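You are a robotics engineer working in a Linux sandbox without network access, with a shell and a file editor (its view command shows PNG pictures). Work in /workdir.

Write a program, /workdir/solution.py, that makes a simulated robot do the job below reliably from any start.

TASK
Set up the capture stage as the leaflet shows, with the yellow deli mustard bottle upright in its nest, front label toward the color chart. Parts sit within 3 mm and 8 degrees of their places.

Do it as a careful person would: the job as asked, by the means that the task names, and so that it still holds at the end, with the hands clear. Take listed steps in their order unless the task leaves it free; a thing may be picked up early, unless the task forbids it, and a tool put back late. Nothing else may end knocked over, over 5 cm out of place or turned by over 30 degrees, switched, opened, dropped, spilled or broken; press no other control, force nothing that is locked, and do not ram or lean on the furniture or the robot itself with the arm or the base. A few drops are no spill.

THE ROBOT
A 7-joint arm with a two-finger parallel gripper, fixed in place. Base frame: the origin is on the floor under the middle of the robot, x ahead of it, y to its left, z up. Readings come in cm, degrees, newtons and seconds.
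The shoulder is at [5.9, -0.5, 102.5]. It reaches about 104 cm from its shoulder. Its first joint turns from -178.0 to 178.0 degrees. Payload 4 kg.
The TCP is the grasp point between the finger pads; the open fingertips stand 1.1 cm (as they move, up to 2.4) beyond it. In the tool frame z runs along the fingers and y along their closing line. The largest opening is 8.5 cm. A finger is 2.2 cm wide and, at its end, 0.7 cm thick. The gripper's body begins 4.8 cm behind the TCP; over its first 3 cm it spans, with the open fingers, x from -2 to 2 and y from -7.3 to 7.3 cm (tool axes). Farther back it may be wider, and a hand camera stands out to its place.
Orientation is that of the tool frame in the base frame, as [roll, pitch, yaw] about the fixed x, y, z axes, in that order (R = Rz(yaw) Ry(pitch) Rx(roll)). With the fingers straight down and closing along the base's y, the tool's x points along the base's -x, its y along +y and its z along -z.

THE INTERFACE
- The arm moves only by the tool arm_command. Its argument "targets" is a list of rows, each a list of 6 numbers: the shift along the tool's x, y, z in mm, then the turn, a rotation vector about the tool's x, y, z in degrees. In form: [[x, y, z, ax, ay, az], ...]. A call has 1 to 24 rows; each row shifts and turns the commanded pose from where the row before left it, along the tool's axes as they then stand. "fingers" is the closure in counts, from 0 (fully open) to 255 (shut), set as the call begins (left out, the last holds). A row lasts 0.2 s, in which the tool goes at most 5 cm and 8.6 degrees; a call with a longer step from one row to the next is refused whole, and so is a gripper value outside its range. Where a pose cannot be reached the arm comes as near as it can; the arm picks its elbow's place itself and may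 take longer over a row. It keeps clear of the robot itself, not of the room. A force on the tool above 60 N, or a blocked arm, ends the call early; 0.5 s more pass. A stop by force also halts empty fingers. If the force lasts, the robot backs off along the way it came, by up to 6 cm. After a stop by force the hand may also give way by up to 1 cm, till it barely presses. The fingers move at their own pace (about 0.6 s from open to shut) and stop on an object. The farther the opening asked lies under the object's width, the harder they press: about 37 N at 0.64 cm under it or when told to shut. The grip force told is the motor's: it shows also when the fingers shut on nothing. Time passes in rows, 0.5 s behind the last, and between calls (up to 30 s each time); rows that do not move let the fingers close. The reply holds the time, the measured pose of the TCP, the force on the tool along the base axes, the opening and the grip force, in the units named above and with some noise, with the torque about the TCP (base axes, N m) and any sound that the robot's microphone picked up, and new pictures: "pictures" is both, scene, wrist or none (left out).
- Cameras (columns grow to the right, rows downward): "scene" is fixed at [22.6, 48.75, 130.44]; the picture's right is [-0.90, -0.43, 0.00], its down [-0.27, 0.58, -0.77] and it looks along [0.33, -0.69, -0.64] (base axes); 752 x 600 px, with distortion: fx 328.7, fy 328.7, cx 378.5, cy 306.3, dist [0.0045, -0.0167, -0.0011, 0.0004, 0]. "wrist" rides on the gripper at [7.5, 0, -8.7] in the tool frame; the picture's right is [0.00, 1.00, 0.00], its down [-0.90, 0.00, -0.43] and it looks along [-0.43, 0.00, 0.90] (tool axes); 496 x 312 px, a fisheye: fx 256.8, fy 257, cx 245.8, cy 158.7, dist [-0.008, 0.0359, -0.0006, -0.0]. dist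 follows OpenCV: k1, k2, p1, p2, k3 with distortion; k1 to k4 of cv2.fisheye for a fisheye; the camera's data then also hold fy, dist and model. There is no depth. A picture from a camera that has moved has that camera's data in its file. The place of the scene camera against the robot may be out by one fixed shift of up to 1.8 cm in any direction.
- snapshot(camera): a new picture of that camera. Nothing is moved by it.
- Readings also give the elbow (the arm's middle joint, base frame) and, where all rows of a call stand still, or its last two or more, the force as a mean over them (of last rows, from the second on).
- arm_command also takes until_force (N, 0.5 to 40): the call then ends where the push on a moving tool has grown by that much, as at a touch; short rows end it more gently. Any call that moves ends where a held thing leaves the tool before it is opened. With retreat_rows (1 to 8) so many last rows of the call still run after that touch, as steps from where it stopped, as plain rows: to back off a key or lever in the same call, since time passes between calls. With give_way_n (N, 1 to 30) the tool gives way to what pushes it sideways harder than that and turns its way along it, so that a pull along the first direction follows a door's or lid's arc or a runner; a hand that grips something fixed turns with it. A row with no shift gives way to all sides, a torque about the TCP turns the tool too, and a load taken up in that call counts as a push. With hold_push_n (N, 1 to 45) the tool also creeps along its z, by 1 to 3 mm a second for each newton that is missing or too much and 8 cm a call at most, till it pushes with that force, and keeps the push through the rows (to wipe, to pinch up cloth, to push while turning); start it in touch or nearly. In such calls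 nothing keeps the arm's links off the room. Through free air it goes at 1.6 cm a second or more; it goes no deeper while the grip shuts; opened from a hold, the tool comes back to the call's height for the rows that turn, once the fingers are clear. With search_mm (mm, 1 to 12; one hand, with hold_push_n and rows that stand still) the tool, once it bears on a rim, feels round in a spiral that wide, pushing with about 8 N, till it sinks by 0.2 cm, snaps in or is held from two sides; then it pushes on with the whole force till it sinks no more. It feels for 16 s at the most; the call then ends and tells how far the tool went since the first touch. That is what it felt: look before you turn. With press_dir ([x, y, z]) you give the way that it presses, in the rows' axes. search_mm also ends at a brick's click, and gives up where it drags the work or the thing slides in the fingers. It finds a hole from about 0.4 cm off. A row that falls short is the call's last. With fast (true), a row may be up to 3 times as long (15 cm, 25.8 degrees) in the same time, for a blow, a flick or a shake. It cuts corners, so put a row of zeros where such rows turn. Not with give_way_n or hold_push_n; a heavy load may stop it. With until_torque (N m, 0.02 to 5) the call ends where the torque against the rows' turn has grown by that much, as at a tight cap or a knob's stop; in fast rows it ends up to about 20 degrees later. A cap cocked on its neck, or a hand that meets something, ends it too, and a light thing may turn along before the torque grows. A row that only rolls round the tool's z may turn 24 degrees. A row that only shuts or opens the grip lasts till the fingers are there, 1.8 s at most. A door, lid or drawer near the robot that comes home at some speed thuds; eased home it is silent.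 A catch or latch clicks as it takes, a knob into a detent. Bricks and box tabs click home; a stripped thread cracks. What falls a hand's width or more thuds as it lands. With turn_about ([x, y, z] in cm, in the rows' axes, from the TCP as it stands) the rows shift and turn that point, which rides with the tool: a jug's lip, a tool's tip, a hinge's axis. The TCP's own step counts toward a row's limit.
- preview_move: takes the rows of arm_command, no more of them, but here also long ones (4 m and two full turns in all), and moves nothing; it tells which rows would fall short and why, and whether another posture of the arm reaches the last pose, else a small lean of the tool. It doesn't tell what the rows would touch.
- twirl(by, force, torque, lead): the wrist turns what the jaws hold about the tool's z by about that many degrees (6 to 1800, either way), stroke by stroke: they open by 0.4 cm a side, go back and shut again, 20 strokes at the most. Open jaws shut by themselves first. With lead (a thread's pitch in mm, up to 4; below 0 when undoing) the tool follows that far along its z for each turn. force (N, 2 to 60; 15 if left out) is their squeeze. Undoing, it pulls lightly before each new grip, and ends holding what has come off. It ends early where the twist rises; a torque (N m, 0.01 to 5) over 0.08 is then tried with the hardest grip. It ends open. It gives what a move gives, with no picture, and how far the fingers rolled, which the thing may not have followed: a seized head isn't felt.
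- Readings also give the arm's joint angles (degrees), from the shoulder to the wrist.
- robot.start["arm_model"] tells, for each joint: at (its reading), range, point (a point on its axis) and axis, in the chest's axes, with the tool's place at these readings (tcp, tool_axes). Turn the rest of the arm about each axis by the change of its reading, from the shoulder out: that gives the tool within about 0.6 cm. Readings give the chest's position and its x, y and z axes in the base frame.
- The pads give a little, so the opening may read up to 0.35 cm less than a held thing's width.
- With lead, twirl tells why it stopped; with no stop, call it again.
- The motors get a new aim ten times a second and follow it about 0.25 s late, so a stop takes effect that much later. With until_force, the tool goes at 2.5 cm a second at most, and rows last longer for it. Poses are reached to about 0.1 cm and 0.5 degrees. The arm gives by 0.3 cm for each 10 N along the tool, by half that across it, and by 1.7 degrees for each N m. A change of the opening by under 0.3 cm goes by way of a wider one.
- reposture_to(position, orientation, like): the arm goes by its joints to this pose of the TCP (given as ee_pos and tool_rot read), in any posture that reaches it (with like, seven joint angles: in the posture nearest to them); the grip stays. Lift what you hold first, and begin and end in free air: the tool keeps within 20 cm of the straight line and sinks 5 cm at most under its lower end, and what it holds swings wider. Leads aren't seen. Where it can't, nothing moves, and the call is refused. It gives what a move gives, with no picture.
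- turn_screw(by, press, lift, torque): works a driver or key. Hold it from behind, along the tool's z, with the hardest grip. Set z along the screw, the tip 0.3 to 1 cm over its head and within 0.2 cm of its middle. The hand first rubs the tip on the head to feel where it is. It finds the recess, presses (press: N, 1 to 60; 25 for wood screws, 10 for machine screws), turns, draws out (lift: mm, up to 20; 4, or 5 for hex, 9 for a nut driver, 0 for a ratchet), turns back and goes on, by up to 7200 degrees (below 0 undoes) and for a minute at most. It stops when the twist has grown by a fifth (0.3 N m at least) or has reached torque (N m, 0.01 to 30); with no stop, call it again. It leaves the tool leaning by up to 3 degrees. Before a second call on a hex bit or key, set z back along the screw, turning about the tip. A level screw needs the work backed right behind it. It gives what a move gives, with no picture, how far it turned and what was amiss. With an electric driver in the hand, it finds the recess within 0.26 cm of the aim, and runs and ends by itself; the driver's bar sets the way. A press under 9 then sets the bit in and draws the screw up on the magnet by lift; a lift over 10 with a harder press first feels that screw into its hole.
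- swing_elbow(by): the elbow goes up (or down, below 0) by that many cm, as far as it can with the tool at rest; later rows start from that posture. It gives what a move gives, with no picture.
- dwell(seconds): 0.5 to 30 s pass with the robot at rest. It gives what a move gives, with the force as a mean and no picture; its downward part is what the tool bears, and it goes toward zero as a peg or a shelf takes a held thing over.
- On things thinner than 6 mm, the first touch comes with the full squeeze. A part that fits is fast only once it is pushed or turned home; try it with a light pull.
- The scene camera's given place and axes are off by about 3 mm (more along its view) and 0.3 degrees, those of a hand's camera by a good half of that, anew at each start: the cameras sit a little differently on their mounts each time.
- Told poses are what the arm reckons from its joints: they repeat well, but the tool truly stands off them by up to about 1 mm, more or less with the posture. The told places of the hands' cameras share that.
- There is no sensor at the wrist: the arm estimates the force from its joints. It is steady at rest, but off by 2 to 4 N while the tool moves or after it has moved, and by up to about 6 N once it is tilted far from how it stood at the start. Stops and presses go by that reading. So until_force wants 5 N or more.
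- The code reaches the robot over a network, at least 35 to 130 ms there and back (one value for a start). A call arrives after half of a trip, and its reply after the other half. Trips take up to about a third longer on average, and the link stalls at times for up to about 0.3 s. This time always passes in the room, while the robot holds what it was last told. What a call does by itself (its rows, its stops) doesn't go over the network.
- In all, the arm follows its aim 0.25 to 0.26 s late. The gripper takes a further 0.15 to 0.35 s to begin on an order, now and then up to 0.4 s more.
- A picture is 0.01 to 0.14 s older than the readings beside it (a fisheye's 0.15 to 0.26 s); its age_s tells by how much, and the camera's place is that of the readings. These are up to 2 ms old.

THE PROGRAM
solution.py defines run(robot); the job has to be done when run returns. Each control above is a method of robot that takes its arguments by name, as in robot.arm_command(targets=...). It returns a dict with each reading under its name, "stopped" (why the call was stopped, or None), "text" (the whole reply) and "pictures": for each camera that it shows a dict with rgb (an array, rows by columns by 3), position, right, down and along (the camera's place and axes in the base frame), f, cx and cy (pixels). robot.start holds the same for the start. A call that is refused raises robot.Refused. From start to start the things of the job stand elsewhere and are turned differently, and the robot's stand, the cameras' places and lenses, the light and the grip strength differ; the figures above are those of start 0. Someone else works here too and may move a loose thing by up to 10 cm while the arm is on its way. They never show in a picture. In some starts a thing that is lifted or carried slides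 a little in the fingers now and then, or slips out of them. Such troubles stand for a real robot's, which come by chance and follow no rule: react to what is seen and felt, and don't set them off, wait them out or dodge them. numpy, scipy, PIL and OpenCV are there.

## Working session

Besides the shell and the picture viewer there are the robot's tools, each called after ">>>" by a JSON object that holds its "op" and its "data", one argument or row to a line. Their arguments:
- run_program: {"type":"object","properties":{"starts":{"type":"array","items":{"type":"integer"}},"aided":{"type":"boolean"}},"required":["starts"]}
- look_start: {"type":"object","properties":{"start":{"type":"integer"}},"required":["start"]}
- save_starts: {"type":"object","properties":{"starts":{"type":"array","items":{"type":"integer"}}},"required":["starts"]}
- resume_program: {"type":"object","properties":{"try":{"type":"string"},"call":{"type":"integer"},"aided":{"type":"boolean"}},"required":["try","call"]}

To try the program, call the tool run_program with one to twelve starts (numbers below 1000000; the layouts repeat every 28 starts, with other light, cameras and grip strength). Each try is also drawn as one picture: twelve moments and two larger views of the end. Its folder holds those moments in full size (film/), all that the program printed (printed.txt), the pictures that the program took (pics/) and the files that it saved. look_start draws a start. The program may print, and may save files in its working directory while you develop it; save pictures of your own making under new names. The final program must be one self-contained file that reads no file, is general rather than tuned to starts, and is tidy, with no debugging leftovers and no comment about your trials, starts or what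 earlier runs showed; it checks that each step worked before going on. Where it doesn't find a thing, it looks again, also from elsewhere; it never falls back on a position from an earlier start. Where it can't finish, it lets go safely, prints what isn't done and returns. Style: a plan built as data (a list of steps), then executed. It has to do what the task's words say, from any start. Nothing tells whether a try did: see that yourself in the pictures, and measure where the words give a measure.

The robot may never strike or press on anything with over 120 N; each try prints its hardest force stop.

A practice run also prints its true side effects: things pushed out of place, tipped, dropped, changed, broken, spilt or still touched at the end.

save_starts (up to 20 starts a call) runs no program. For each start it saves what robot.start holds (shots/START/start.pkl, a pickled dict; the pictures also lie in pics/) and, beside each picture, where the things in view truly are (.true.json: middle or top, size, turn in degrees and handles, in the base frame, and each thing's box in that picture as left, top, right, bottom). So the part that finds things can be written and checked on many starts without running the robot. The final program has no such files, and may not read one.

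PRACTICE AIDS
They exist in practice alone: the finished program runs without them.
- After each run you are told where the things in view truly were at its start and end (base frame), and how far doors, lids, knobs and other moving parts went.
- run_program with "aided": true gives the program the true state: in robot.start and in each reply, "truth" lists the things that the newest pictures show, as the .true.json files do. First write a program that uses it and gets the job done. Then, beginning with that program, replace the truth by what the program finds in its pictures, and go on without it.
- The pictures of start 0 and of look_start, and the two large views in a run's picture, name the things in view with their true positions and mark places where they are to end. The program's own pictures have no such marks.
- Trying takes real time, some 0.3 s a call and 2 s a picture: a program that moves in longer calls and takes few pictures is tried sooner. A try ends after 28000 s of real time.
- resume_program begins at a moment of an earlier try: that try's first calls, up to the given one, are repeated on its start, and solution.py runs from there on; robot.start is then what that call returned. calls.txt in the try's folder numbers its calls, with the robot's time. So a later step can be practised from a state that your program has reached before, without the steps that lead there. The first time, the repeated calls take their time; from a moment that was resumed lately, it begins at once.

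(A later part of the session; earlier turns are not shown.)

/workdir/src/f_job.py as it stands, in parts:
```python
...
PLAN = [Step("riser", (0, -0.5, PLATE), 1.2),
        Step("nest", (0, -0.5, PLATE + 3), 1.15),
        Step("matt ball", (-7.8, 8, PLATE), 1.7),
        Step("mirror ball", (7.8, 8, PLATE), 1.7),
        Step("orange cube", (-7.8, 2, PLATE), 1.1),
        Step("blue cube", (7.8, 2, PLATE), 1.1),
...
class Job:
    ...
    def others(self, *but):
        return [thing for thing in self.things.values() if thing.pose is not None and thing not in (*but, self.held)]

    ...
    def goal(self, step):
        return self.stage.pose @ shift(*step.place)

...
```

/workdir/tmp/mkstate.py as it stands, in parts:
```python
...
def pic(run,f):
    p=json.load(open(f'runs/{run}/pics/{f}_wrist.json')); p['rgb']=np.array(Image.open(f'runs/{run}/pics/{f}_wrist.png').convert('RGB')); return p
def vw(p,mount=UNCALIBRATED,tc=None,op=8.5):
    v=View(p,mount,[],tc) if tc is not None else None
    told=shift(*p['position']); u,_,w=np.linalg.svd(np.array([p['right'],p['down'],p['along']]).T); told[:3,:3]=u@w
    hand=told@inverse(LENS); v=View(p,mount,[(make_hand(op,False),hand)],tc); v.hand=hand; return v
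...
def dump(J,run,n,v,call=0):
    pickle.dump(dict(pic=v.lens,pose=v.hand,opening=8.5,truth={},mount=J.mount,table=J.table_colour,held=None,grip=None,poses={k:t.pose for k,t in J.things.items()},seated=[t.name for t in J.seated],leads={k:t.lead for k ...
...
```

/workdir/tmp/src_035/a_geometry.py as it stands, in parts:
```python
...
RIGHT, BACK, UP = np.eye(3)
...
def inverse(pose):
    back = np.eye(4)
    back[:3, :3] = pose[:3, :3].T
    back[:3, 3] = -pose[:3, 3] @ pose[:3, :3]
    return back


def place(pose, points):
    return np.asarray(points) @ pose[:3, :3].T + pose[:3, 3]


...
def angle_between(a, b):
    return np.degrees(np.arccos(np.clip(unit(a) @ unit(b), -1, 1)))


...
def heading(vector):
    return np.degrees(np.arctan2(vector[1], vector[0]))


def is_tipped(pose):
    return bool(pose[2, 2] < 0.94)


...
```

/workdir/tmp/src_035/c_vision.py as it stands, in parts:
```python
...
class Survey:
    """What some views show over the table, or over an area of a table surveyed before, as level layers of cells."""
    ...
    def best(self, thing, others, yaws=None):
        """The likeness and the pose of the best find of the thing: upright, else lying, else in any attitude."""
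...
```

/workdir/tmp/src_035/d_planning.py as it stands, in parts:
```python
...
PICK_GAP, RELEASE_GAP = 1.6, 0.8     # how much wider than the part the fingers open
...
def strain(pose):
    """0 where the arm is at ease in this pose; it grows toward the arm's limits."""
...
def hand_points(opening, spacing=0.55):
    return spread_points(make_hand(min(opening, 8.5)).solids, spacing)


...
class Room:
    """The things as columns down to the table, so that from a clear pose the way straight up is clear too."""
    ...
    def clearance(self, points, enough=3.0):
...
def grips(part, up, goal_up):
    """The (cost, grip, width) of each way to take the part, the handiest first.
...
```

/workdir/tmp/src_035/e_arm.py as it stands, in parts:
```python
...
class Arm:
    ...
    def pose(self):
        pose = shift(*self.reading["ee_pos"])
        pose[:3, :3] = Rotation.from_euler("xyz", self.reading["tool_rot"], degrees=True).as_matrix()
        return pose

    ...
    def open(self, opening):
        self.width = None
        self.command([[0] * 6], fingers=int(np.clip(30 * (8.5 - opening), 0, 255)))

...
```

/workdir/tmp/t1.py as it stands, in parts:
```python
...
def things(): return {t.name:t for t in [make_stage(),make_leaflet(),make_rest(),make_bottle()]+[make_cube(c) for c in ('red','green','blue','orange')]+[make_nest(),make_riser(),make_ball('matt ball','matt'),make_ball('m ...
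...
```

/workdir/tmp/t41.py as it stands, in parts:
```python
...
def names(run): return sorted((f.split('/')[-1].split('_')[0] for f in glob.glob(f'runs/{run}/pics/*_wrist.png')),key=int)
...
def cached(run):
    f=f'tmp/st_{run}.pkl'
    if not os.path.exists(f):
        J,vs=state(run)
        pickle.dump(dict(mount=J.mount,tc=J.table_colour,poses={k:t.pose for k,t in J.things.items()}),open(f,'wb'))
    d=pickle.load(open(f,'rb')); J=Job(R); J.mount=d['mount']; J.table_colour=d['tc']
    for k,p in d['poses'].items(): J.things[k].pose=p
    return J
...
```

```bash
cd /workdir && sed -n 272,352p src/f_job.py; cat src/e_arm.py; cat tmp/mkstate.py; cat tmp/dev.py
```

```text
            return False
        for other in self.loose_parts(part):
            if sum(view.sees(place(other.pose, other.corners), self.others(other)).all() for view in views) > 1:
                self.confirm(other, views)
        return True

    def find(self, part):
        """Looks for a part that is not where it was thought to be: first round that place, then all over the table."""
        tried = []
        for rounds_left in (3, 2, 1, 0):
            if part.pose is not None and self.inspect(part):
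                self.vain_searches = 0
                return
            part.pose = None
            if rounds_left:
                survey = Survey(self.look_round(), self.table)
                survey.rule_out(tried)
                self.search(part, survey, FAINT)
                tried += [] if part.pose is None else [place(part.pose, part.middle)]
        self.vain_searches += 1
        raise Trouble("it is not to be seen")

    def read_prints(self, part):
        """Looks from more sides till it is clear which way the part faces, or leaves that till it is placed."""
        views = []
        while not is_read(part.prints, part.lead) and len(views) < 3:
            views.append(self.look_at_part(part, part.pose, views))
            if not self.confirm(part, views):
                return self.find(part)

    def measure_grip(self, view):
        """Measures how the part sits in the fingers: as before, sunk a little, or slid and swung between the pads."""
        part, hand = self.held, self.arm.pose
        before, pads, finds = hand @ inverse(self.grip), hand @ shift(z=1), []

        def attempt(pose, across, along, swing, reaches, doubt):
            play = np.array([across, 0.1, along, min(swing, part.sway), swing, max(swing, 2)])
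            pose = fit(part, pose, [view], [], play, pads, reaches)
            slid = np.linalg.norm((inverse(pads) @ pose @ inverse(before) @ pads)[:3, 3])
            swung = gap(part, pose, before)[1]
            doubt += slid / 25 + min(swung / 120, 0.05 + swung / 600)
            finds.append((edge_votes(part, pose, view, [])[1], colour_vote(part, pose, [view], []), doubt, pose))

        def likeliest():
            enough = 0.8 * max(find[1] for find in finds) + 1e-6
            return max(finds, key=lambda find: (find[0] * min(find[1] / enough, 1) - find[2]).sum())

        if self.grip is not self.first_grip:
            attempt(before, 0, 0, 0, (), 0.41)
        attempt(before, 0.3, 0.01, 1, (5, 3, 2, 1.5), 0.45)
        attempt(shift(z=-0.3) @ before, 0.3, 0.2, 4, (6, 4, 2.5, 1.5), 0.48)
        votes, colour, doubt, pose = likeliest()
        if votes.sum() < 0.8 * (len(votes) + 3) or colour < 0.6:
            as_taken = inverse(pads) @ hand @ inverse(self.first_grip)
            for slide in SLIDES + ROLLS * (not part.symmetry):
                attempt(pads @ slide @ as_taken, 1, 1, 6, (10, 7, 4, 2.5, 1.5), 0.52)
            votes, _, doubt, pose = likeliest()
        if votes.sum() <= min(doubt, 0.52) * len(votes):
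            raise Trouble("it does not sit in the fingers as it should")
        self.grip, view.covers[-1] = inverse(pose) @ hand, (part, pose)

    def move_stage(self, pose):
        """Notes the stage's pose; the parts on it go with it."""
        for part in self.seated:
            part.pose = pose @ inverse(self.stage.pose) @ part.pose
        self.stage.pose = pose

    def measure_stage(self, views):
        stage, others = self.stage, self.others(self.stage)
        pose = fit(stage, stage.pose, views, others, np.array([0.2, 0.2, 0.02, 0, 0, 1]), reaches=(6, 4, 2.5, 1.5))
        votes = np.concatenate([edge_votes(stage, pose, view, others)[1] for view in views])
        if votes.sum() < (STILL_THERE if gap(stage, pose, stage.pose)[0] < 0.3 else FOUND) * len(votes):
            raise Trouble("the stage is not where it was")
        self.move_stage(pose)

    def sits(self, step, views):
        """Whether the views show the step's part in its place, and facing the right way."""
        part, goal = self.things[step.part], self.goal(step)
        others, play = self.others(part), np.array([0.5, 0.5, 0.01, 0, 0, 5 if part.symmetry else 0])
        pose = fit(part, goal, views, others, play, reaches=(5, 3, 2, 1.5))
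        faced, lead = facing(part, pose, views, others, min(part.lead, SURE)) if part.prints else (pose, 0)


# ---------------------------------------------------------------- the arm

class Trouble(Exception):
    """Something did not go as planned."""


class FellShort(Trouble):
    """The arm did not get to a pose."""


class Arm:
    """Every move starts from the measured pose, so that what the joints lag behind does not add up."""

    def __init__(self, robot):
        self.robot, self.reading = robot, robot.start
        self.width = None                          # of what the fingers hold

    @property
    def pose(self):
        pose = shift(*self.reading["ee_pos"])
        pose[:3, :3] = Rotation.from_euler("xyz", self.reading["tool_rot"], degrees=True).as_matrix()
        return pose

    @property
    def opening(self):
        return self.reading["opening"]

    @property
    def roll(self):
        """The wrist's roll as it would be with the elbow straight up, counted on past half a turn."""
        joint = self.reading["joint angles"][6]
        return joint + wrap(wrist_angles(self.pose)[2] - joint)

    def command(self, rows, **options):
        self.reading = self.robot.arm_command(targets=[[float(value) for value in row] for row in rows], **options)
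        if self.width and self.opening < max(self.width - 0.7, self.width / 2):
            self.width = None
            raise Trouble("it slipped out of the grip")

    def follow(self, poses, **options):
        """Moves through the poses. False if a touch ended the move."""
        steps = [inverse(a) @ b for a, b in zip([self.pose, *poses], poses)]
        rows = [[*step[:3, 3] * 10, *turn_of(step)] for step in steps]
        for first in range(0, len(rows), 24):
            self.command(rows[first:first + 24], **options)
            if self.reading["stopped"]:
                return False
            left = inverse(self.pose) @ poses[:first + 24][-1]
            if np.linalg.norm(left[:3, 3]) > 2 or np.linalg.norm(turn_of(left)) > 6:
                raise FellShort("the arm fell short of its pose")
        return True

    def sweep(self, poses):
        """A move through free air, slowing down at its end."""
        poses = [pose for a, b in zip([self.pose, *poses], poses) for pose in line(a, b, 4.5)]
        if not self.follow([*poses, poses[-1]]):
            raise Trouble(f"the arm was stopped ({self.reading['stopped']})")

    def go(self, pose, step=3.0):
        self.sweep([within_reach(pose) for pose in line(self.pose, pose, step)])

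    def feel(self, pose, step, force=9):
        """A slow, straight move that ends at a touch. True if there was none."""
        return self.follow(line(self.pose, pose, step), until_force=force)

    def open(self, opening):
        self.width = None
        self.command([[0] * 6], fingers=int(np.clip(30 * (8.5 - opening), 0, 255)))

    def close(self):
        self.command([[0] * 6], fingers=255)
        self.command([[0] * 6])

    def picture(self):
        self.command([[0] * 6], pictures="wrist")
        return self.reading["pictures"]["wrist"]

    def swing(self, pose, roll):
        """How far the hand must spin on its way to the pose, for the wrist to end at this roll."""
        swing = wrap(spin_and_lean(pose)[0] - spin_and_lean(self.pose)[0])
        plain_roll = self.roll + swing - wrap(heading(to_wrist(pose)) - heading(to_wrist(self.pose)))
        return swing + 360 * round((roll - plain_roll) / 360)

    def is_awkward(self):
        _, shoulder, swivel, _, twist, bend, _ = self.reading["joint angles"]
        return shoulder < -25 or abs(swivel) > 45 or abs(twist) > 110 or bend < 0

    def straighten(self, pose):
        """Takes the pose, high above the table, with the elbow straight up."""
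        _, bend, roll = wrist_angles(pose)
        self.reading = self.robot.reposture_to(
            position=pose[:3, 3].tolist(),
            orientation=Rotation.from_matrix(pose[:3, :3]).as_euler("xyz", degrees=True).tolist(),
            like=[float(heading(to_wrist(pose))), 5.0, 0.0, 100.0, 0.0, float(bend), float(roll)])
# state pickles from the pictures of a clean run: mkstate.py RUN seated,.. lost pic,pic,pic
exec(open('tmp/ov.py').read().split("if __name__")[0])
import json
from PIL import Image
np.set_printoptions(suppress=True,precision=2,linewidth=200)
def pic(run,f):
    p=json.load(open(f'runs/{run}/pics/{f}_wrist.json')); p['rgb']=np.array(Image.open(f'runs/{run}/pics/{f}_wrist.png').convert('RGB')); return p
def vw(p,mount=UNCALIBRATED,tc=None,op=8.5):
    v=View(p,mount,[],tc) if tc is not None else None
    told=shift(*p['position']); u,_,w=np.linalg.svd(np.array([p['right'],p['down'],p['along']]).T); told[:3,:3]=u@w
    hand=told@inverse(LENS); v=View(p,mount,[(make_hand(op,False),hand)],tc); v.hand=hand; return v
def state(run):
    fs=sorted(f.split('/')[-1][:3] for f in glob.glob(f'runs/{run}/pics/*_wrist.png'))[1:9]
    vs=[vw(pic(run,f)) for f in fs]; J=Job(R)
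    J.search(J.stage,Survey(vs[:1])); J.table=Survey(vs[:6])
    for t in J.things.values(): J.search(t,J.table)
    J.table_colour=np.median([v.table_colour for v in vs[:6]],axis=0)
    J.mount=calibrate(J.stage,vs,J.others(J.stage)); J.note(J.stage,J.stage.pose,vs)
    for t in J.others(J.stage): t.pose=settle(t,t.pose,vs,J.others(t))
    return J,vs
def dump(J,run,n,v,call=0):
    pickle.dump(dict(pic=v.lens,pose=v.hand,opening=8.5,truth={},mount=J.mount,table=J.table_colour,held=None,grip=None,poses={k:t.pose for k,t in J.things.items()},seated=[t.name for t in J.seated],leads={k:t.lead for k,t in J.things.items()},call=call),open(f'runs/{run}/v{n}.pkl','wb'))
if __name__=='__main__':
    run=sys.argv[1]; J,vs=state(run)
    for k in range(6): dump(J,run,k+1,vs[k])
    for s in PLAN:
        if s.part in sys.argv[2].split(','): t=J.things[s.part]; t.pose=J.goal(s); J.seated.add(t)
    lost=J.things[sys.argv[3]]; ws=[vw(pic(run,f),J.mount,J.table_colour) for f in sys.argv[4].split(',')]
    lost.pose=None; J.search(lost,Survey(ws,J.table)); print(lost.pose)
    dump(J,run,99,ws[0])
    for k,t in J.things.items(): print(k,None if t.pose is None else (place(t.pose,t.middle),round(heading(t.pose[:,0]))))


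# ---- development logging
import pickle, time, sys, traceback
NAMES={'capture stage':'stage','riser block':'riser','bottle nest':'nest','deli mustard bottle':'bottle','color chart':'chart','matt reference ball':'matt ball','mirror reference ball':'mirror ball','plywood parts rest':'parts rest','small marker board':'marker board','capture stage leaflet':'leaflet',**{f'{c} marker cube':f'{c} cube' for c in ('red','green','blue','orange')}}
np.set_printoptions(suppress=True,linewidth=200,precision=2)
LOG=open('log.txt','w'); D=dict(n=0,truth={},job=None,calls=0,t0=time.process_time())
def log(*a): print(f"[{D['calls']} {D['job'].arm.reading['t']:.0f}s c{time.process_time()-D['t0']:.0f}]",*a,file=LOG,flush=True)
def terr(t,pose):
    T=D['truth'].get(t.name)
    if T is None or pose is None: return ''
    per=360/max(t.symmetry,1); ey=(heading(pose[:,0])-T['yaw']+per/2)%per-per/2 if t.symmetry else 0
    return f"err {(place(pose,t.middle)-T['centre'])} yaw {ey:.1f} tilt {angle_between(pose[:3,2],UP):.1f}/{T['tilt']}"
def hook(cls,name,after,before=None):
    f=getattr(cls,name)
    def g(self,*a,**k):
        if before: before(self,*a,**k)
        try: r=f(self,*a,**k)
        except Exception as e:
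            if not getattr(e,'logged',0): log('EXC in',name,repr(e),D['job'].arm.reading['text'][:420].replace('\n',' | ')); e.logged=1
            raise
        if after: after(self,r,*a,**k)
        return r
    setattr(cls,name,g)
def _look(self,v):
    D['n']+=1; r=self.arm.reading; D['truth']={NAMES.get(t['name'],t['name']):t for t in r.get('truth',[])}
    pickle.dump(dict(pic=v.lens,pose=self.arm.pose,opening=self.arm.opening,truth=D['truth'],mount=self.mount,table=v.table_colour,held=self.held and self.held.name,grip=self.grip,poses={n:t.pose for n,t in self.things.items()},seated=[t.name for t in self.seated],leads={n:t.lead for n,t in self.things.items()},call=D['calls']),open(f"v{D['n']}.pkl",'wb'))
    log('look',D['n'],self.arm.pose[:3,3],'J',np.round(r['joint angles']).astype(int),'op',r['opening'])
hook(Job,'look',_look)
def _pre(self,rows,**k): D['calls']+=1
def _cmd(self,r,rows,**k):
    if self.reading['stopped'] : log('STOP',self.reading['stopped'],self.pose[:3,3],self.reading['wrist_force'])
    for key in ('sound','sounds'):
        if self.reading.get(key): log('SOUND',self.reading[key])
hook(Arm,'command',_cmd,_pre)
def _str(self,r,pose): D['calls']+=1; log('straighten',self.reading['joint angles'])
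hook(Arm,'straighten',_str)
hook(Arm,'follow',None)
hook(Arm,'sweep',None)
hook(Arm,'feel',lambda s,r,pose,*a,**k: log('  feel',r,s.pose[:3,3]-pose[:3,3],turn_of(s.pose@inverse(pose)),'F',s.reading['wrist_force']))
hook(Arm,'close',lambda s,r: log('  closed',s.opening,s.reading['grip_force']))
hook(Job,'search',lambda s,r,t,sv: log('search',t.name,t.pose is not None,t.pose is not None and f"{t.pose[:3,3]} like {likeness(t,t.pose,sv.views,s.others(t)):.2f} lead {t.lead:.2f} {terr(t,t.pose)}"))
hook(Job,'confirm',lambda s,r,t,vs: log('confirm',t.name,r,t.pose[:3,3],f"like {likeness(t,t.pose,vs,s.others(t)):.2f} lead {t.lead:.2f}",terr(t,t.pose)))
hook(Job,'take_stock',lambda s,r: log('mount',s.mount[:3,3],turn_of(s.mount),'stage',s.stage.pose[:3,3],heading(s.stage.pose[:,0])))
def _mg(s,r,v):
    p=s.arm.pose@inverse(s.grip); q=inverse(s.grip); vt=edge_votes(s.held,p,v,[])[1]
    log('  grip',True,f"votes {vt.mean():.2f}/{len(vt)}",'in tool',place(q,s.held.middle),terr(s.held,p))
hook(Job,'measure_grip',_mg)
hook(Job,'measure_stage',lambda s,r,v: log('  stage',s.stage.pose[:3,3],f'{heading(s.stage.pose[:,0]):.2f}'))
def _nm(s,r,step):
    t,m,final=r; a=spin_and_lean(t.pose@m.grip); b=spin_and_lean(m.goal@m.grip)
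    log('MOVE',t.name,final,f'cost {m.cost:.1f} w {m.width} roll {m.roll:.0f} spin {a[0]:.0f}->{b[0]:.0f} lean {a[1]}->{b[1]}',t.pose[:3,3],'->',m.goal[:3,3])
hook(Job,'next_move',_nm)
def _way(s,r,pose,roll,level):
    if s.held: log('  way',len(r),f'top {max(p[2,3] for p in r):.1f} swing {s.arm.swing(pose,roll):.0f} strain {max(strain(p) for p in r):.1f} roll {s.arm.roll:.0f}->{roll:.0f}')
hook(Job,'way_to',_way)
def _sits(s,r,step,vs):
    t=s.things[step.part]; g=s.goal(step); p=fit(t,g,vs,s.others(t),np.array([0.5,0.5,0.01,0,0,5 if t.symmetry else 0]),reaches=(5,3,2,1.5))
    log('SITS',t.name,r,np.array(gap(t,p,g)),f"like {likeness(t,p,vs,s.others(t)):.2f}",terr(t,g))
hook(Job,'sits',_sits)
for _n in 'find look_again inspect put_away lower_and_release set_down check_all'.split():
    hook(Job,_n,None,lambda s,*a,_n=_n: log('>>',_n,getattr(a[0],'name','') if a else ''))
for _n in 'pick insert grasp_at look_at carry_out'.split(): hook(Job,_n,None)
hook(Job,'__init__',lambda s,r,robot: D.update(job=s))
_run=run
def run(robot):
    try: _run(robot)
    except Exception: traceback.print_exc(file=LOG); print(traceback.format_exc()[-600:])
    log('END'); LOG.close()
#RESUME
_init=Job.__init__
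def _resume(self,robot):
    _init(self,robot)
    if not globals().get('RESUME'): return
    run,n,lost=RESUME; ld=lambda k: pickle.load(open(f'/workdir/runs/{run}/v{k}.pkl','rb'))
    def vw(d): return View(d['pic'],d['mount'],[(make_hand(round(d['opening'],1),False),d['pose'])],d['table'])
    d=ld(n); self.mount,self.table_colour=d['mount'],d['table']; self.table=Survey([vw(ld(k)) for k in range(1,7)]) if not globals().get('BASE') else Survey([vw(pickle.load(open(f'/workdir/runs/{BASE}/v{k}.pkl','rb'))) for k in range(1,7)])
    for k,p in d['poses'].items(): self.things[k].pose,self.things[k].lead=p,d.get('leads',{}).get(k,SURE*(k!=lost))
    self.seated={self.things[k] for k in d['seated']}; D['calls']=d['call']
    if lost:
        first=[1]; _eh=self.empty_hand
        self.empty_hand=lambda: self.things[lost] if first and first.pop() else _eh()
Job.__init__=_resume
```

```bash
cd /workdir && cat tmp/t44.py; echo ------; cat tmp/t37.py; echo -----; cat runs/035_start176/printed.txt | head -40; ls runs/035_start176
```

```text
exec(open('tmp/t41.py').read().split("if __name__=='__main__':\n    for run")[0])
run='034_start148'; J=cached(run); ns=names(run); print(ns[:22]); print({k:t.pose is not None for k,t in J.things.items()})
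ball=J.things['mirror ball']
V=lambda fs:[vw(pic(run,f),J.mount,J.table_colour) for f in fs.split(',')]
table=Survey([vw(pic(run,f)) for f in ns[1:7]])
for k in ('riser','nest','matt ball'):
    s=[s for s in PLAN if s.part==k][0]; J.things[k].pose=J.goal(s)
ball.pose=None
close=V('208,211,214'); like,true=Survey(close,table,((58,90),(-20,12))).best(ball,J.others(ball)); print('close',like,place(true,ball.middle),angle_between(true[:3,2],UP))
for fs in ['140,142,144,147,149','153,155,157,159,162,164','168,170,172,174,176','182,184,186,189,191,193','197,199,201,203,205']:
    vs=V(fs); oth=J.others(ball); like,p=Survey(vs,table).best(ball,oth)
    q=settle(ball,true,vs,oth)
    votes=np.concatenate([edge_votes(ball,q,v,oth)[1] for v in vs])
    shown={c:round(float(np.concatenate([v.shows(ball,q,c,*s,oth) for v in vs]).mean()),2) for c,s in skin(ball).items()}
    print(fs,'best %.2f'%like,p is not None and place(p,ball.middle),'| true: like %.2f edges %.2f'%(likeness(ball,q,vs,oth),votes.mean()),shown,is_possible(ball,q,oth),flush=True)
------
# top views of the failed poses of t35
exec(open('tmp/mkstate.py').read().split("if __name__=='__main__':\n    run=")[0])
ims=[]
for name in sys.argv[1:]:
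  for run,n,p in sum((pickle.load(open(f,'rb')) for f in sorted(glob.glob(f'tmp/fails_{name.replace(" ","_")}_*.pkl'))),[]):
    d=pickle.load(open(f'runs/{run}/v{n}.pkl','rb')); J=Job(R)
    for k,q in d['poses'].items(): J.things[k].pose=q
    t=J.things[name]; t.pose=p; im=np.full((200,200,3),230,np.uint8); c=place(p,t.middle)[:2]
    S=sorted(((place(o.pose,s.corners),o) for o in J.others() for s in o.solids),key=lambda x:x[0][:,2].max()+99*(x[1] is t))
    for pts,o in S:
        uv=cv2.convexHull((100-(pts[:,:2]-c)[:,::-1]*8).round().astype(np.int32)); h=pts[:,2].max()-TABLE
        cv2.fillConvexPoly(im,uv,(0,0,255) if o is t else (int(max(200-h*16,0)),)*2+(int(max(200-h*8,0)),)); cv2.polylines(im,[uv],1,(60,60,60))
    cv2.putText(im,f'{name[:6]} h{place(p,t.corners)[:,2].max()-TABLE:.1f}',(2,12),0,.45,(255,0,0),1); ims.append(cv2.copyMakeBorder(im,1,1,1,1,0))
while len(ims)%7: ims.append(ims[0]*0)
cv2.imwrite('tmp/a.png',np.vstack([np.hstack(ims[i:i+7]) for i in range(0,len(ims),7)]))
-----
riser: it slipped out of the grip
nest: it slipped out of the grip
nest: there is no way to grip it and bring it to its place
nest: there is no way to grip it and bring it to its place
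nest: there is no way to grip it and bring it to its place
nest: there is no way to grip it and bring it to its place
nest: there is no way to grip it and bring it to its place
nest: there is no way to grip it and bring it to its place
nest: there is no way to grip it and bring it to its place
nest: there is no way to grip it and bring it to its place
nest: there is no way to grip it and bring it to its place
nest: there is no way to grip it and bring it to its place
nest: there is no way to grip it and bring it to its place
nest: giving up
Not done: nest, matt ball, mirror ball, orange cube, blue cube, green cube, red cube, bottle, chart.
calls.txt
film
film.png
pics
printed.txt
solution.py
```

```bash
cd /workdir && cat > tmp/t50.py <<'EOF'
exec(open('tmp/t41.py').read().split("if __name__=='__main__':\n    for run")[0])
run='035_start176'; J=cached(run); ns=names(run); print(ns)
V=lambda fs:[vw(pic(run,f),J.mount,J.table_colour) for f in fs.split(',')]
J.table=Survey([vw(pic(run,f)) for f in ns[1:7]])
t=J.things['riser']; t.pose=J.goal(PLAN[0]); J.seated.add(t)
nest=J.things['nest']
for k,t in J.things.items(): print(k,None if t.pose is None else (place(t.pose,t.middle),round(heading(t.pose[:,0]))))
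for fs in ('125,127,131','150,152,155'):
    vs=V(fs); nest.pose=None; like,p=Survey(vs,J.table,((40,70),(-10,22))).best(nest,J.others(nest)); print(fs,like,place(p,nest.middle),p[2,:3],angle_between(p[:3,2],UP), is_tipped(p))
    print(inverse(J.stage.pose)@p)
nest.pose=p
pickle.dump(dict(poses={k:t.pose for k,t in J.things.items()}),open('tmp/s176.pkl','wb'))
room=Room(J.others(nest))
gs=grips(nest,tuple(p[2,:3].round(2)),(0.,0.,1.)); print(len(gs))
for cost,grip,width in gs[:30]:
    h=p@grip; print(round(cost,1),width,h[:3,3],h[2,:3],'strain',strain(h),'clear',room.clearance(place(h,hand_points(round(width+PICK_GAP,1))),1.5))
EOF
python3 tmp/t50.py; grep -n "def is_tipped" -A6 src/*.py; grep -n "def settle" -A45 src/c_vision.py
```

```text
['000', '005', '009', '011', '014', '016', '019', '022', '026', '036', '044', '055', '059', '062', '068', '077', '080', '083', '091', '098', '106', '117', '120', '122', '125', '127', '131', '136', '138', '141', '143', '145', '147', '150', '152', '155', '162', '165', '168', '173', '175', '177', '179', '181', '183', '186', '189', '192', '194', '196', '200', '203', '205', '207', '209', '211', '214', '216', '219', '221', '224', '226', '231', '233', '235', '238', '240', '242', '244', '247', '250', '252', '254', '258', '260', '263', '265', '267', '269', '271', '274', '277', '279', '281', '283']
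stage (array([55.51, 18.48, 75.54]), -2)
leaflet (array([89.48, 25.1 , 87.25]), -97)
marker board (array([64.28, 41.99, 74.2 ]), 91)
parts rest (array([66.47, -5.88, 74.45]), 91)
bottle (array([64.22, 41.91, 83.7 ]), -63)
chart (array([66.41,  0.07, 77.4 ]), -91)
red cube (array([51.53, 39.72, 75.5 ]), 40)
green cube (array([47.7 , 33.95, 75.5 ]), 73)
blue cube (array([51.44, 64.35, 75.5 ]), 26)
orange cube (array([52.36, 47.88, 75.5 ]), 108)
nest (array([53.29, -1.36, 75.55]), 17)
riser (array([55.49, 17.98, 77.49]), -2)
matt ball (array([ 63.31, -23.41,  78.92]), 0)
mirror ball (array([73.72, -4.28, 75.78]), 179)
125,127,131 0.5603212114146943 [54.54  5.94 76.07] [ 0.01 -0.4   0.92] 23.46265748122839 True
[[ -1.    -0.08  -0.02  -0.58]
 [  0.09  -0.91  -0.4  -11.94]
 [  0.01  -0.4    0.92   0.67]
 [  0.     0.     0.     1.  ]]
150,152,155 0.5289619343378291 [54.19  6.21 75.55] [0. 0. 1.] 0.00011459665254114654 False
[[  1.     0.02  -0.    -0.97]
 [ -0.02   1.    -0.   -12.3 ]
 [  0.     0.     1.     0.01]
 [  0.     0.     0.     1.  ]]
90
0.0 5.2 [54.19  6.21 76.27] [ 0. -0. -1.] strain 0.0 clear -2.274721791728169
0.0 5.2 [54.19  6.21 76.27] [-0.  0. -1.] strain 0.0 clear -2.2724117906403922
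0.0 5.2 [54.07  6.21 76.36] [ 0.09 -0.   -1.  ] strain 0.0 clear -2.1930664891197047
0.0 5.2 [54.31  6.2  76.36] [-0.09 -0.   -1.  ] strain 0.0 clear -2.1266392200035895
0.0 5.2 [54.31  6.2  76.36] [ 0.09  0.   -1.  ] strain 0.0 clear -2.165382629259785
0.0 5.2 [54.07  6.21 76.36] [-0.09  0.   -1.  ] strain 0.0 clear -2.161041751661294
0.0 5.2 [54.43  6.2  76.43] [-0.17 -0.   -0.98] strain 0.0 clear -2.126788284417982
0.0 5.2 [53.95  6.22 76.43] [-0.17  0.   -0.98] strain 0.645636762563325 clear -2.160892687247012
0.3 5.2 [53.95  6.22 76.43] [ 0.17 -0.   -0.98] strain 0.645636762563325 clear -2.1930179368165454
0.3 5.2 [54.43  6.2  76.43] [ 0.17  0.   -0.98] strain 0.0 clear -2.1654311815610807
0.0 5.2 [54.61  6.19 76.51] [-0.31 -0.   -0.95] strain 0.0 clear -2.12729588262318
0.0 5.2 [53.77  6.23 76.51] [-0.31  0.   -0.95] strain inf clear -2.1603850890433325
0.0 5.2 [54.77  6.18 76.54] [-0.42 -0.   -0.91] strain 0.0 clear -2.1280046828006043
0.0 5.2 [53.61  6.24 76.54] [-0.42  0.   -0.91] strain inf clear -2.1596762888685745
0.0 5.2 [54.92  6.18 76.54] [-0.53 -0.   -0.85] strain 0.0 clear -2.3755922618731056
0.0 5.2 [53.46  6.24 76.54] [-0.53  0.   -0.85] strain inf clear -2.4131666002845673
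2.0 5.2 [53.77  6.23 76.51] [ 0.31 -0.   -0.95] strain inf clear -2.1927223562535243
2.0 5.2 [54.61  6.19 76.51] [ 0.31  0.   -0.95] strain 0.0 clear -2.1657267621226097
0.0 5.2 [55.07  6.17 76.49] [-0.64 -0.   -0.77] strain 0.6069934765343703 clear -2.3781887036000864
0.0 5.2 [53.31  6.25 76.49] [-0.64  0.   -0.77] strain inf clear -2.4122641047043096
2.5 5.2 [53.61  6.24 76.54] [ 0.42 -0.   -0.91] strain inf clear -2.1922478881226866
2.5 5.2 [54.77  6.18 76.54] [ 0.42  0.   -0.91] strain 0.0 clear -2.1662012302536713
0.0 5.2 [55.19  6.16 76.42] [-0.73 -0.   -0.68] strain inf clear -2.379065150604138
0.0 5.2 [53.19  6.25 76.42] [-0.73  0.   -0.68] strain inf clear -2.4111880971080204
2.5 5.2 [53.46  6.24 76.54] [ 0.53 -0.   -0.85] strain inf clear -2.4131666002845673
2.5 5.2 [54.92  6.18 76.54] [ 0.53  0.   -0.85] strain 0.0 clear -2.375592261873104
2.5 5.2 [53.31  6.25 76.49] [ 0.64 -0.   -0.77] strain inf clear -2.4122641047043096
2.5 5.2 [55.07  6.17 76.49] [ 0.64  0.   -0.77] strain 0.6069934765343703 clear -2.3764947574631243
6.7 5.2 [52.39  6.29 76.27] [ 0. -0. -1.] strain 0.0 clear -2.305276988938415
6.7 5.2 [55.99  6.13 76.27] [ 0. -0. -1.] strain 0.0 clear -2.2441665945179192
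src/a_geometry.py:71:def is_tipped(pose):
src/a_geometry.py-72-    return bool(pose[2, 2] < 0.94)
src/a_geometry.py-73-
src/a_geometry.py-74-
src/a_geometry.py-75-def wrap(degrees):
src/a_geometry.py-76-    return (degrees + 180) % 360 - 180
src/a_geometry.py-77-
526:def settle(thing, pose, views, others):
527-    """Fits the pose of a thing that rests on something: squarely, if it nearly does, or else as it is seen."""
528-    def propped(pose, tilt):
529-        return unrolled(thing, fit(thing, pose, views, others, np.array([1, 1, 0.15, tilt, tilt, 10])))
530-
531-    pose = unrolled(thing, pose)
532-    lie, lean = nearest_lie(thing, pose)
533-    middle, height = place(pose, thing.middle), place(lie, thing.middle)[2]
534-    if (lean > 3 or middle[2] - height > ground(middle, others) + 0.5) and gap_to_others(thing, pose, others) < PROP:
535-        return propped(pose, 3)
536-    pose = about(middle, swing_to(pose[:3, :3] @ lie[2, :3], UP)) @ pose
537-    spread = np.array([1, 1, 0, 0, 0, 10 if thing.symmetry or lie[2, 2] < 0.9 else 0])
538-    for reaches in (16, 11, 8) if thing.radius > 20 else (7, 5), (5, 3, 2, 1.5):
539-        middle = place(pose, thing.middle)
540-        pose = shift(z=(TABLE if thing.radius > 11 else ground(middle, others)) + height - middle[2]) @ pose
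541-        pose = fit(thing, pose, views, others, spread, reaches=reaches)
542-    sunk = -gap_to_others(thing, pose, others) if lie[2, 2] < 0.9 else 0           # one end may lie on something low
543-    return propped(shift(z=sunk) @ pose, 8) if 0.2 < sunk < 0.6 else pose
```

```bash
cd /workdir && nproc && cat tmp/t35.py && cat src/a_geometry.py && sed -n 395,543p src/c_vision.py
```

```text
2
# parts that lie touching something: is there a move?  t35.py PART N seed
exec(open('tmp/mkstate.py').read().split("if __name__=='__main__':\n    run=")[0])
import os,collections
name,N,seed=sys.argv[1],int(sys.argv[2]),int(sys.argv[3]); rng=np.random.default_rng(seed)
runs=[f.split('/')[1] for f in sorted(glob.glob('runs/02[34]_start*'))]
res=collections.Counter(); fails=[]
for run in rng.permutation(runs)[:max(1,N//10)]:
    n=1
    while pickle.load(open(f'runs/{run}/v{n}.pkl','rb'))['held']!=name: n+=1
    d,J,v=loadv(run,n); J.held=None; J.seated={J.things[k] for k in d['seated']}; J.table=Survey([loadv(run,k)[2] for k in range(1,7)])
    step=[s for s in PLAN if s.part==name][0]; t=J.things[name]; a,b=t.pose[:2,3].copy(),J.goal(step)[:2,3]; oth=J.others(t)
    for k in range(10):
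        while True:
            xy=a+(b-a)*min(rng.uniform(0,1.3),1)+rng.normal(0,6,2); lies=t.lies if 'ball' in name else [np.eye(4),*t.lies]; lie=lies[rng.integers(len(lies))]
            g=ground([*xy,TABLE],oth); p=shift(*xy,g)@turn(z=rng.uniform(0,360))@lie; pts=place(p,spread_points(t.solids,.4))
            if any(ground(q,oth)!=g for q in pts[::15]): continue
            gp=min(o.distance(o.pose,pts+.15*UP*(1+9*(o.deck>0 and g==TABLE+o.deck)*0)).min() if not(o.deck and g==TABLE+o.deck) else min([s.distance(place(inverse(o.pose),pts)).min() for s in o.solids[1:]],default=9) for o in oth)
            if 0<gp<.4 and J.table.in_reach[cell_of(p[None,:3,3])]: break
        near=min((o for o in oth),key=lambda o: o.distance(o.pose,pts+.15*UP).min() if not(o.deck and g==TABLE+o.deck) else min([s.distance(place(inverse(o.pose),pts)).min() for s in o.solids[1:]],default=9))
        t.pose=unrolled(t,p); J.find=lambda part: None; t0=time.time()
        try: m=J.next_move(step); ok='ok' if m[0] is t else 'aside'; w=m[1].width
        except Trouble: ok='FAIL'; w=0
        res[ok,near.name if near.name in('leaflet','stage','parts rest','nest','riser') else 'part','on' if g>TABLE+.5 else 'off',w]+=1
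        if ok=='FAIL': fails.append((str(run),n,t.pose.copy()))
        if time.time()-t0>25: print('slow',time.time()-t0)
for k in sorted(res): print(name,k,res[k])
pickle.dump(fails,open(f'tmp/fails_{name.replace(" ","_")}_{seed}.pkl','wb'))
"""Sets up the capture stage as its leaflet shows. Lengths are in cm; a pose is a 4 x 4 matrix."""
import collections
import functools
import itertools
from dataclasses import dataclass, field, replace

import cv2
import numpy as np
from scipy import ndimage
from scipy.sparse import coo_matrix
from scipy.sparse.csgraph import dijkstra
from scipy.spatial import ConvexHull, KDTree
from scipy.spatial.transform import Rotation

RIGHT, BACK, UP = np.eye(3)


# ---------------------------------------------------------------- geometry

def shift(x=0.0, y=0.0, z=0.0):
    pose = np.eye(4)
    pose[:3, 3] = x, y, z
    return pose


def turn(x=0.0, y=0.0, z=0.0):
    """The pose of a rotation vector in degrees."""
    pose = np.eye(4)
    pose[:3, :3] = cv2.Rodrigues(np.radians([x, y, z], dtype=float))[0]
    return pose


def inverse(pose):
    back = np.eye(4)
    back[:3, :3] = pose[:3, :3].T
    back[:3, 3] = -pose[:3, 3] @ pose[:3, :3]
    return back


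def place(pose, points):
    return np.asarray(points) @ pose[:3, :3].T + pose[:3, 3]


def unit(vectors):
    return vectors / (np.linalg.norm(vectors, axis=-1, keepdims=True) + 1e-12)


def turn_of(pose):
    """The rotation vector of a pose, in degrees."""
    return Rotation.from_matrix(pose[:3, :3]).as_rotvec(degrees=True)


def angle_between(a, b):
    return np.degrees(np.arccos(np.clip(unit(a) @ unit(b), -1, 1)))


def swing_to(a, b):
    """The least turn that brings the direction a to b."""
    return turn(*unit(np.cross(a, b)) * angle_between(a, b))


def about(point, rotation):
    """The rotation, made about this point."""
    return shift(*point) @ rotation @ shift(*-np.asarray(point))


def heading(vector):
    return np.degrees(np.arctan2(vector[1], vector[0]))


def is_tipped(pose):
    return bool(pose[2, 2] < 0.94)


def wrap(degrees):
    return (degrees + 180) % 360 - 180


class Solid:
    """A convex piece of a thing. Of a smooth piece only the thing's outline shows in a picture."""

    def __init__(self, points, colour=None, smooth=False):
        hull = ConvexHull(points)
        self.colour, self.smooth = colour, smooth
        self.corners = hull.points[hull.vertices]
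        self.triangles, self.normals = hull.points[hull.simplices], hull.equations[:, :3]
        _, first, face = np.unique(hull.equations.round(5) + 0.0, axis=0, return_index=True, return_inverse=True)
        self.planes, face = hull.equations[first], face.ravel()
        edges = [(np.delete(hull.simplices[i], k), (face[i], face[j]))
                 for i, beside in enumerate(hull.neighbors) for k, j in enumerate(beside) if face[i] < face[j]]
        self.edge_ends = hull.points[np.array([ends for ends, _ in edges])]
        self.edge_faces = np.array([faces for _, faces in edges])
        self.creased = np.prod(self.planes[self.edge_faces, :3], axis=1).sum(axis=1) < 0.75
        self.middle = (self.corners.min(axis=0) + self.corners.max(axis=0)) / 2
        self.radius = np.linalg.norm(self.corners - self.middle, axis=1).max()

    def distance(self, points):
        """No more than the true distance of each point; below zero inside."""
        return (points @ self.planes[:, :3].T + self.planes[:, 3]).max(axis=-1)

    def blocks(self, eye, points, reach=1.0, grown=0.0):
        """Which of the rays from the eye meet the piece within `reach` times the way to their point."""
        rays = points - eye
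        hit = np.linalg.norm(np.cross(unit(rays), self.middle - eye), axis=1) < self.radius + 2 * grown
        if hit.any():
            slope = rays[hit] @ self.planes[:, :3].T
            slope[abs(slope) < 1e-9] = 1e-9
            when = (grown - self.planes[:, 3] - self.planes[:, :3] @ eye) / slope
            enters = np.where(slope < 0, when, 0).max(axis=1)
            hit[hit] = enters < np.minimum(np.where(slope > 0, when, np.inf).min(axis=1), reach)
        return hit

    def edges(self, eye, spacing):
        """Points on the edges that face the eye, with their directions and whether they bound the piece."""
        facing = (self.planes[:, :3] @ eye + self.planes[:, 3] > 0)[self.edge_faces]
        bounding = facing[:, 0] != facing[:, 1]
        shown = bounding if self.smooth else bounding | (facing[:, 0] & self.creased)
        start, end = self.edge_ends[shown].transpose(1, 0, 2)
        length = np.linalg.norm(end - start, axis=1)
        ends_at = np.cumsum(length)
        along = np.arange(spacing / 2, ends_at[-1] if len(length) else 0, spacing)
        edge = np.searchsorted(ends_at, along)
        direction = unit(end - start)[edge]
        return end[edge] - direction * (ends_at[edge] - along)[:, None], direction, bounding[shown][edge]

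    def surface(self, spacing):
        """Points spread over the faces, with their normals."""
        a, b, c = self.triangles.transpose(1, 0, 2)
        area = np.cumsum(np.linalg.norm(np.cross(b - a, c - a), axis=1) / 2)
        count = max(4, int(area[-1] / spacing ** 2))
        k = np.arange(count) + 0.5
        face = np.searchsorted(area, k * area[-1] / count)
        u, v = (k * 0.7548777 % 1)[:, None], (k * 0.5698403 % 1)[:, None]
        u, v = np.where(u + v > 1, 1 - u, u), np.where(u + v > 1, 1 - v, v)
        return a[face] + u * (b - a)[face] + v * (c - a)[face], self.normals[face]


def box(xs, ys, zs, **look):
    return Solid(list(itertools.product(xs, ys, zs)), **look)


def ring(a, b, z, power=2.0, sides=24):
    """A level superellipse with the half axes a and b."""
    angle = (np.arange(sides) + 0.5) * 2 * np.pi / sides
    c, s = np.cos(angle), np.sin(angle)
    scale = (abs(c) ** power + abs(s) ** power) ** (-1 / power)
    return np.c_[a * scale * c, b * scale * s, np.full(sides, z)]


def lathe(profile, at=(0, 0), **look):
    return Solid(np.vstack([ring(r, r, z) for r, z in profile]) + [*at, 0], **look)


def ball(radius, height, **look):
    angles = np.radians(np.arange(7.5, 180, 15))
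    return lathe(zip(radius * np.sin(angles), height + radius * np.cos(angles)), smooth=True, **look)
                group = group[::len(group) // 50 + 1]
                probes += [(colour, point, sign / len(group)) for point in group]
        if yaws is None:
            repeats = {0: 360, 1: 2}.get(thing.symmetry, thing.symmetry)
            span = 360 / repeats if lie[2, 2] > 0.99 and thing.name != "chart" else 360
            yaws = np.arange(0, span, min(15, 70 / thing.radius))
        level = max(1, round(thing.radius / 6))
        margin = int(thing.radius / CELL * 2) + 6
        keys = [(colour, TABLE + level * round((point[2] - TABLE) / level)) for colour, point, _ in probes]
        padded = {key: np.pad(self.layer(*key), margin, mode="edge") for key in set(keys)}
        rows, columns = self.cells.shape[:2]
        scores = np.zeros((len(yaws), rows, columns), np.float32)
        for score, yaw in zip(scores, yaws):
            steps = (place(turn(z=yaw), [point for _, point, _ in probes])[:, :2] / CELL).round().astype(int) + margin
            for key, (i, j), (_, _, weight) in zip(keys, steps, probes):
                score += np.float32(weight) * padded[key][i:i + rows, j:j + columns]
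        best = scores.max(axis=0) / len({colour for colour, _, _ in probes})
        where = self.in_reach if thing.holds else self.table_top > 0
        peaks = np.argwhere((best == ndimage.maximum_filter(best, 7)) & where & (best > 0.05))
        peaks = sorted(map(tuple, peaks), key=lambda peak: -best[peak])
        finds = ((best[i, j], shift(*self.cells[i, j]) @ turn(z=yaws[scores[:, i, j].argmax()]) @ lie)
                 for i, j in peaks)
        taken = [other for other in others if not (other.deck and thing.holds)]
        free = ((score, pose) for score, pose in finds
                if all(other.distance(other.pose, place(pose, thing.middle)) > 0.5 for other in taken))
        return list(itertools.islice(free, count))

    def evidence(self, colours, others, heights):
        """The views' mean news by colour, cell and height."""
        evidence = np.zeros((len(colours), *self.bare.shape, len(heights)), np.float32)
        for view in self.views:
            pictures = view.news(colours, others, CELLS[self.whole.table_top > 0] + TABLE * UP)
            for k, height in enumerate(heights):
                pixels = view.pixels(self.cells + height * UP)
                evidence[..., k] += [sample(picture, pixels) for picture in pictures]
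        return evidence / len(self.views)

    def landings(self, thing, others, count):
        """The poses, in any attitude on the table or on other things, in which the thing best explains the views."""
        groups = [points[::len(points) // 24 + 1] for points, _ in skin(thing).values()]
        corners = thing.corners[::len(thing.corners) // 24 + 1]
        points = np.vstack([*groups, corners]) - thing.middle
        kinds = np.concatenate([np.full(len(group), k) for k, group in enumerate(groups)])
        weights = 1 / np.bincount(kinds)[kinds] / len(groups)
        step = max(CELL, thing.radius / 8)
        evidence = self.evidence(list(skin(thing)), others, TABLE + np.arange(0, 2 * thing.radius + 7, step))
        floor = ndimage.minimum_filter(Room(others).heights, 3)
        strongest = ndimage.gaussian_filter(np.maximum(evidence, 0).sum(axis=0), 1).max(axis=2)
        chance = strongest ** 4 * self.in_reach + 1e-12
        random = np.random.default_rng(len(self.views))

        def dropped(spots, attitudes):
            """The scores of the thing when let down at the spots in these attitudes, and where its middle ends."""
            turned = (attitudes.as_matrix() @ points.T).transpose(0, 2, 1) + spots[:, None] * [1, 1, 0]
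            lift = (floor[cell_of(turned.reshape(-1, 3))].reshape(len(spots), -1) - turned[..., 2]).max(axis=1)
            lying = turned[:, :len(kinds)] + (lift - TABLE)[:, None, None] * UP - self.cells[0, 0]
            index = np.clip((lying / [CELL, CELL, step]).round().astype(int), 0, np.array(evidence.shape[1:]) - 1)
            return evidence[(kinds, *index.transpose(2, 0, 1))] @ weights, np.c_[spots[:, :2], lift]

        def distinct(scores, spots, attitudes, count):
            """The best few of which no two are alike."""
            order = np.argsort(-scores)[:1500]
            axes, kept = attitudes[order].as_matrix()[:, :, 2 * (not thing.symmetry):], []
            left = np.ones(len(order), bool)
            while left.any() and len(kept) < count:
                k = left.argmax()
                kept.append(order[k])
                left &= ((np.linalg.norm(spots[order] - spots[order[k]], axis=1) > 2)
                         | (abs((axes * axes[k]).sum(axis=1)).min(axis=1) < 0.93))
            return kept

        spots = random.choice(self.cells.reshape(-1, 3), 12000, p=chance.ravel() / chance.sum(dtype=float))
        spots, attitudes = spots + random.normal(0, thing.radius / 4, spots.shape), Rotation.random(len(spots), random)
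        scores, spots = dropped(spots, attitudes)
        for play in 1, 0.7, 0.5, 0.3, 0.2:
            parents = np.repeat(distinct(scores, spots, attitudes, 60), 100)
            changes = random.normal(0, play, (len(parents), 6)) * (np.arange(len(parents)) % 100 > 0)[:, None]
            attitudes = Rotation.from_rotvec(0.3 * changes[:, 3:]) * attitudes[parents]
            scores, spots = dropped(spots[parents] + changes[:, :3], attitudes)
        return [shift(*spots[k]) @ turn(*attitudes[k].as_rotvec(degrees=True)) @ shift(*-thing.middle)
                for k in distinct(scores, spots, attitudes, count) if scores[k] > 0.03]

    def best(self, thing, others, yaws=None):
        """The likeness and the pose of the best find of the thing: upright, else lying, else in any attitude."""
        views, finds = self.views, [(0.0, 0.0, None)]

        def judge(pose):
            pose = settle(thing, pose, views, others)
            like = likeness(thing, pose, views, others)
            if thing.holds:
                in_sight = max(view.sees(place(pose, thing.probes), others).mean() for view in views)
                like *= ramp(in_sight, 0.3, 0.6) * is_possible(thing, pose, others)
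            return like, pose

        def found():
            return max(finds, key=lambda find: find[1] and find[0])

        for lie in [np.eye(4), *thing.lies]:
            for score, rough in self.candidates(thing, shift(z=TABLE) @ lie, 6, others, yaws):
                if score + 0.85 < found()[0]:
                    break
                for twist in (0, -25, 25) if thing.radius < 11 and (thing.symmetry or lie[2, 2] < 0.9) else (0,):
                    like, pose = judge(about(place(rough, thing.middle), turn(z=twist)) @ rough)
                    finds.append((like + score, like, pose))
                    if not 0.2 < like < 0.75:
                        break
            if found()[1] > 0.7:
                break
        _, like, pose = found()
        if thing.holds and len(views) > 1 and like < 0.7:
            for rough in self.landings(thing, others, 10):
                rough = fit(thing, rough, views, others, FREE / 2, reaches=(8, 6, 4, 3, 2))
                for flip in ((0, 0, 0), *thing.flips) if thing.paints else ((0, 0, 0),):
                    other_like, other_pose = judge(rough @ about(thing.middle, turn(*flip)))
                    if other_like > like + 0.04:
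                        like, pose = other_like, other_pose
        return like, pose


def ground(point, things):
    """The height of what lies under the point."""
    decks = [thing.deck for thing in things
             if thing.deck and thing.solids[0].distance(place(inverse(thing.pose), point) * [1, 1, 0] + 0.1 * UP) < 0]
    return TABLE + max(decks, default=0)


def unrolled(thing, pose):
    """A round thing that is tipped is taken as rolled so that its y is level."""
    return pose @ turn(z=heading(-pose[2])) if not thing.symmetry and pose[2, 2] < 0.9999 else pose


def settle(thing, pose, views, others):
    """Fits the pose of a thing that rests on something: squarely, if it nearly does, or else as it is seen."""
    def propped(pose, tilt):
        return unrolled(thing, fit(thing, pose, views, others, np.array([1, 1, 0.15, tilt, tilt, 10])))

    pose = unrolled(thing, pose)
    lie, lean = nearest_lie(thing, pose)
    middle, height = place(pose, thing.middle), place(lie, thing.middle)[2]
    if (lean > 3 or middle[2] - height > ground(middle, others) + 0.5) and gap_to_others(thing, pose, others) < PROP:
        return propped(pose, 3)
    pose = about(middle, swing_to(pose[:3, :3] @ lie[2, :3], UP)) @ pose
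    spread = np.array([1, 1, 0, 0, 0, 10 if thing.symmetry or lie[2, 2] < 0.9 else 0])
    for reaches in (16, 11, 8) if thing.radius > 20 else (7, 5), (5, 3, 2, 1.5):
        middle = place(pose, thing.middle)
        pose = shift(z=(TABLE if thing.radius > 11 else ground(middle, others)) + height - middle[2]) @ pose
        pose = fit(thing, pose, views, others, spread, reaches=reaches)
    sunk = -gap_to_others(thing, pose, others) if lie[2, 2] < 0.9 else 0           # one end may lie on something low
    return propped(shift(z=sunk) @ pose, 8) if 0.2 < sunk < 0.6 else pose
```

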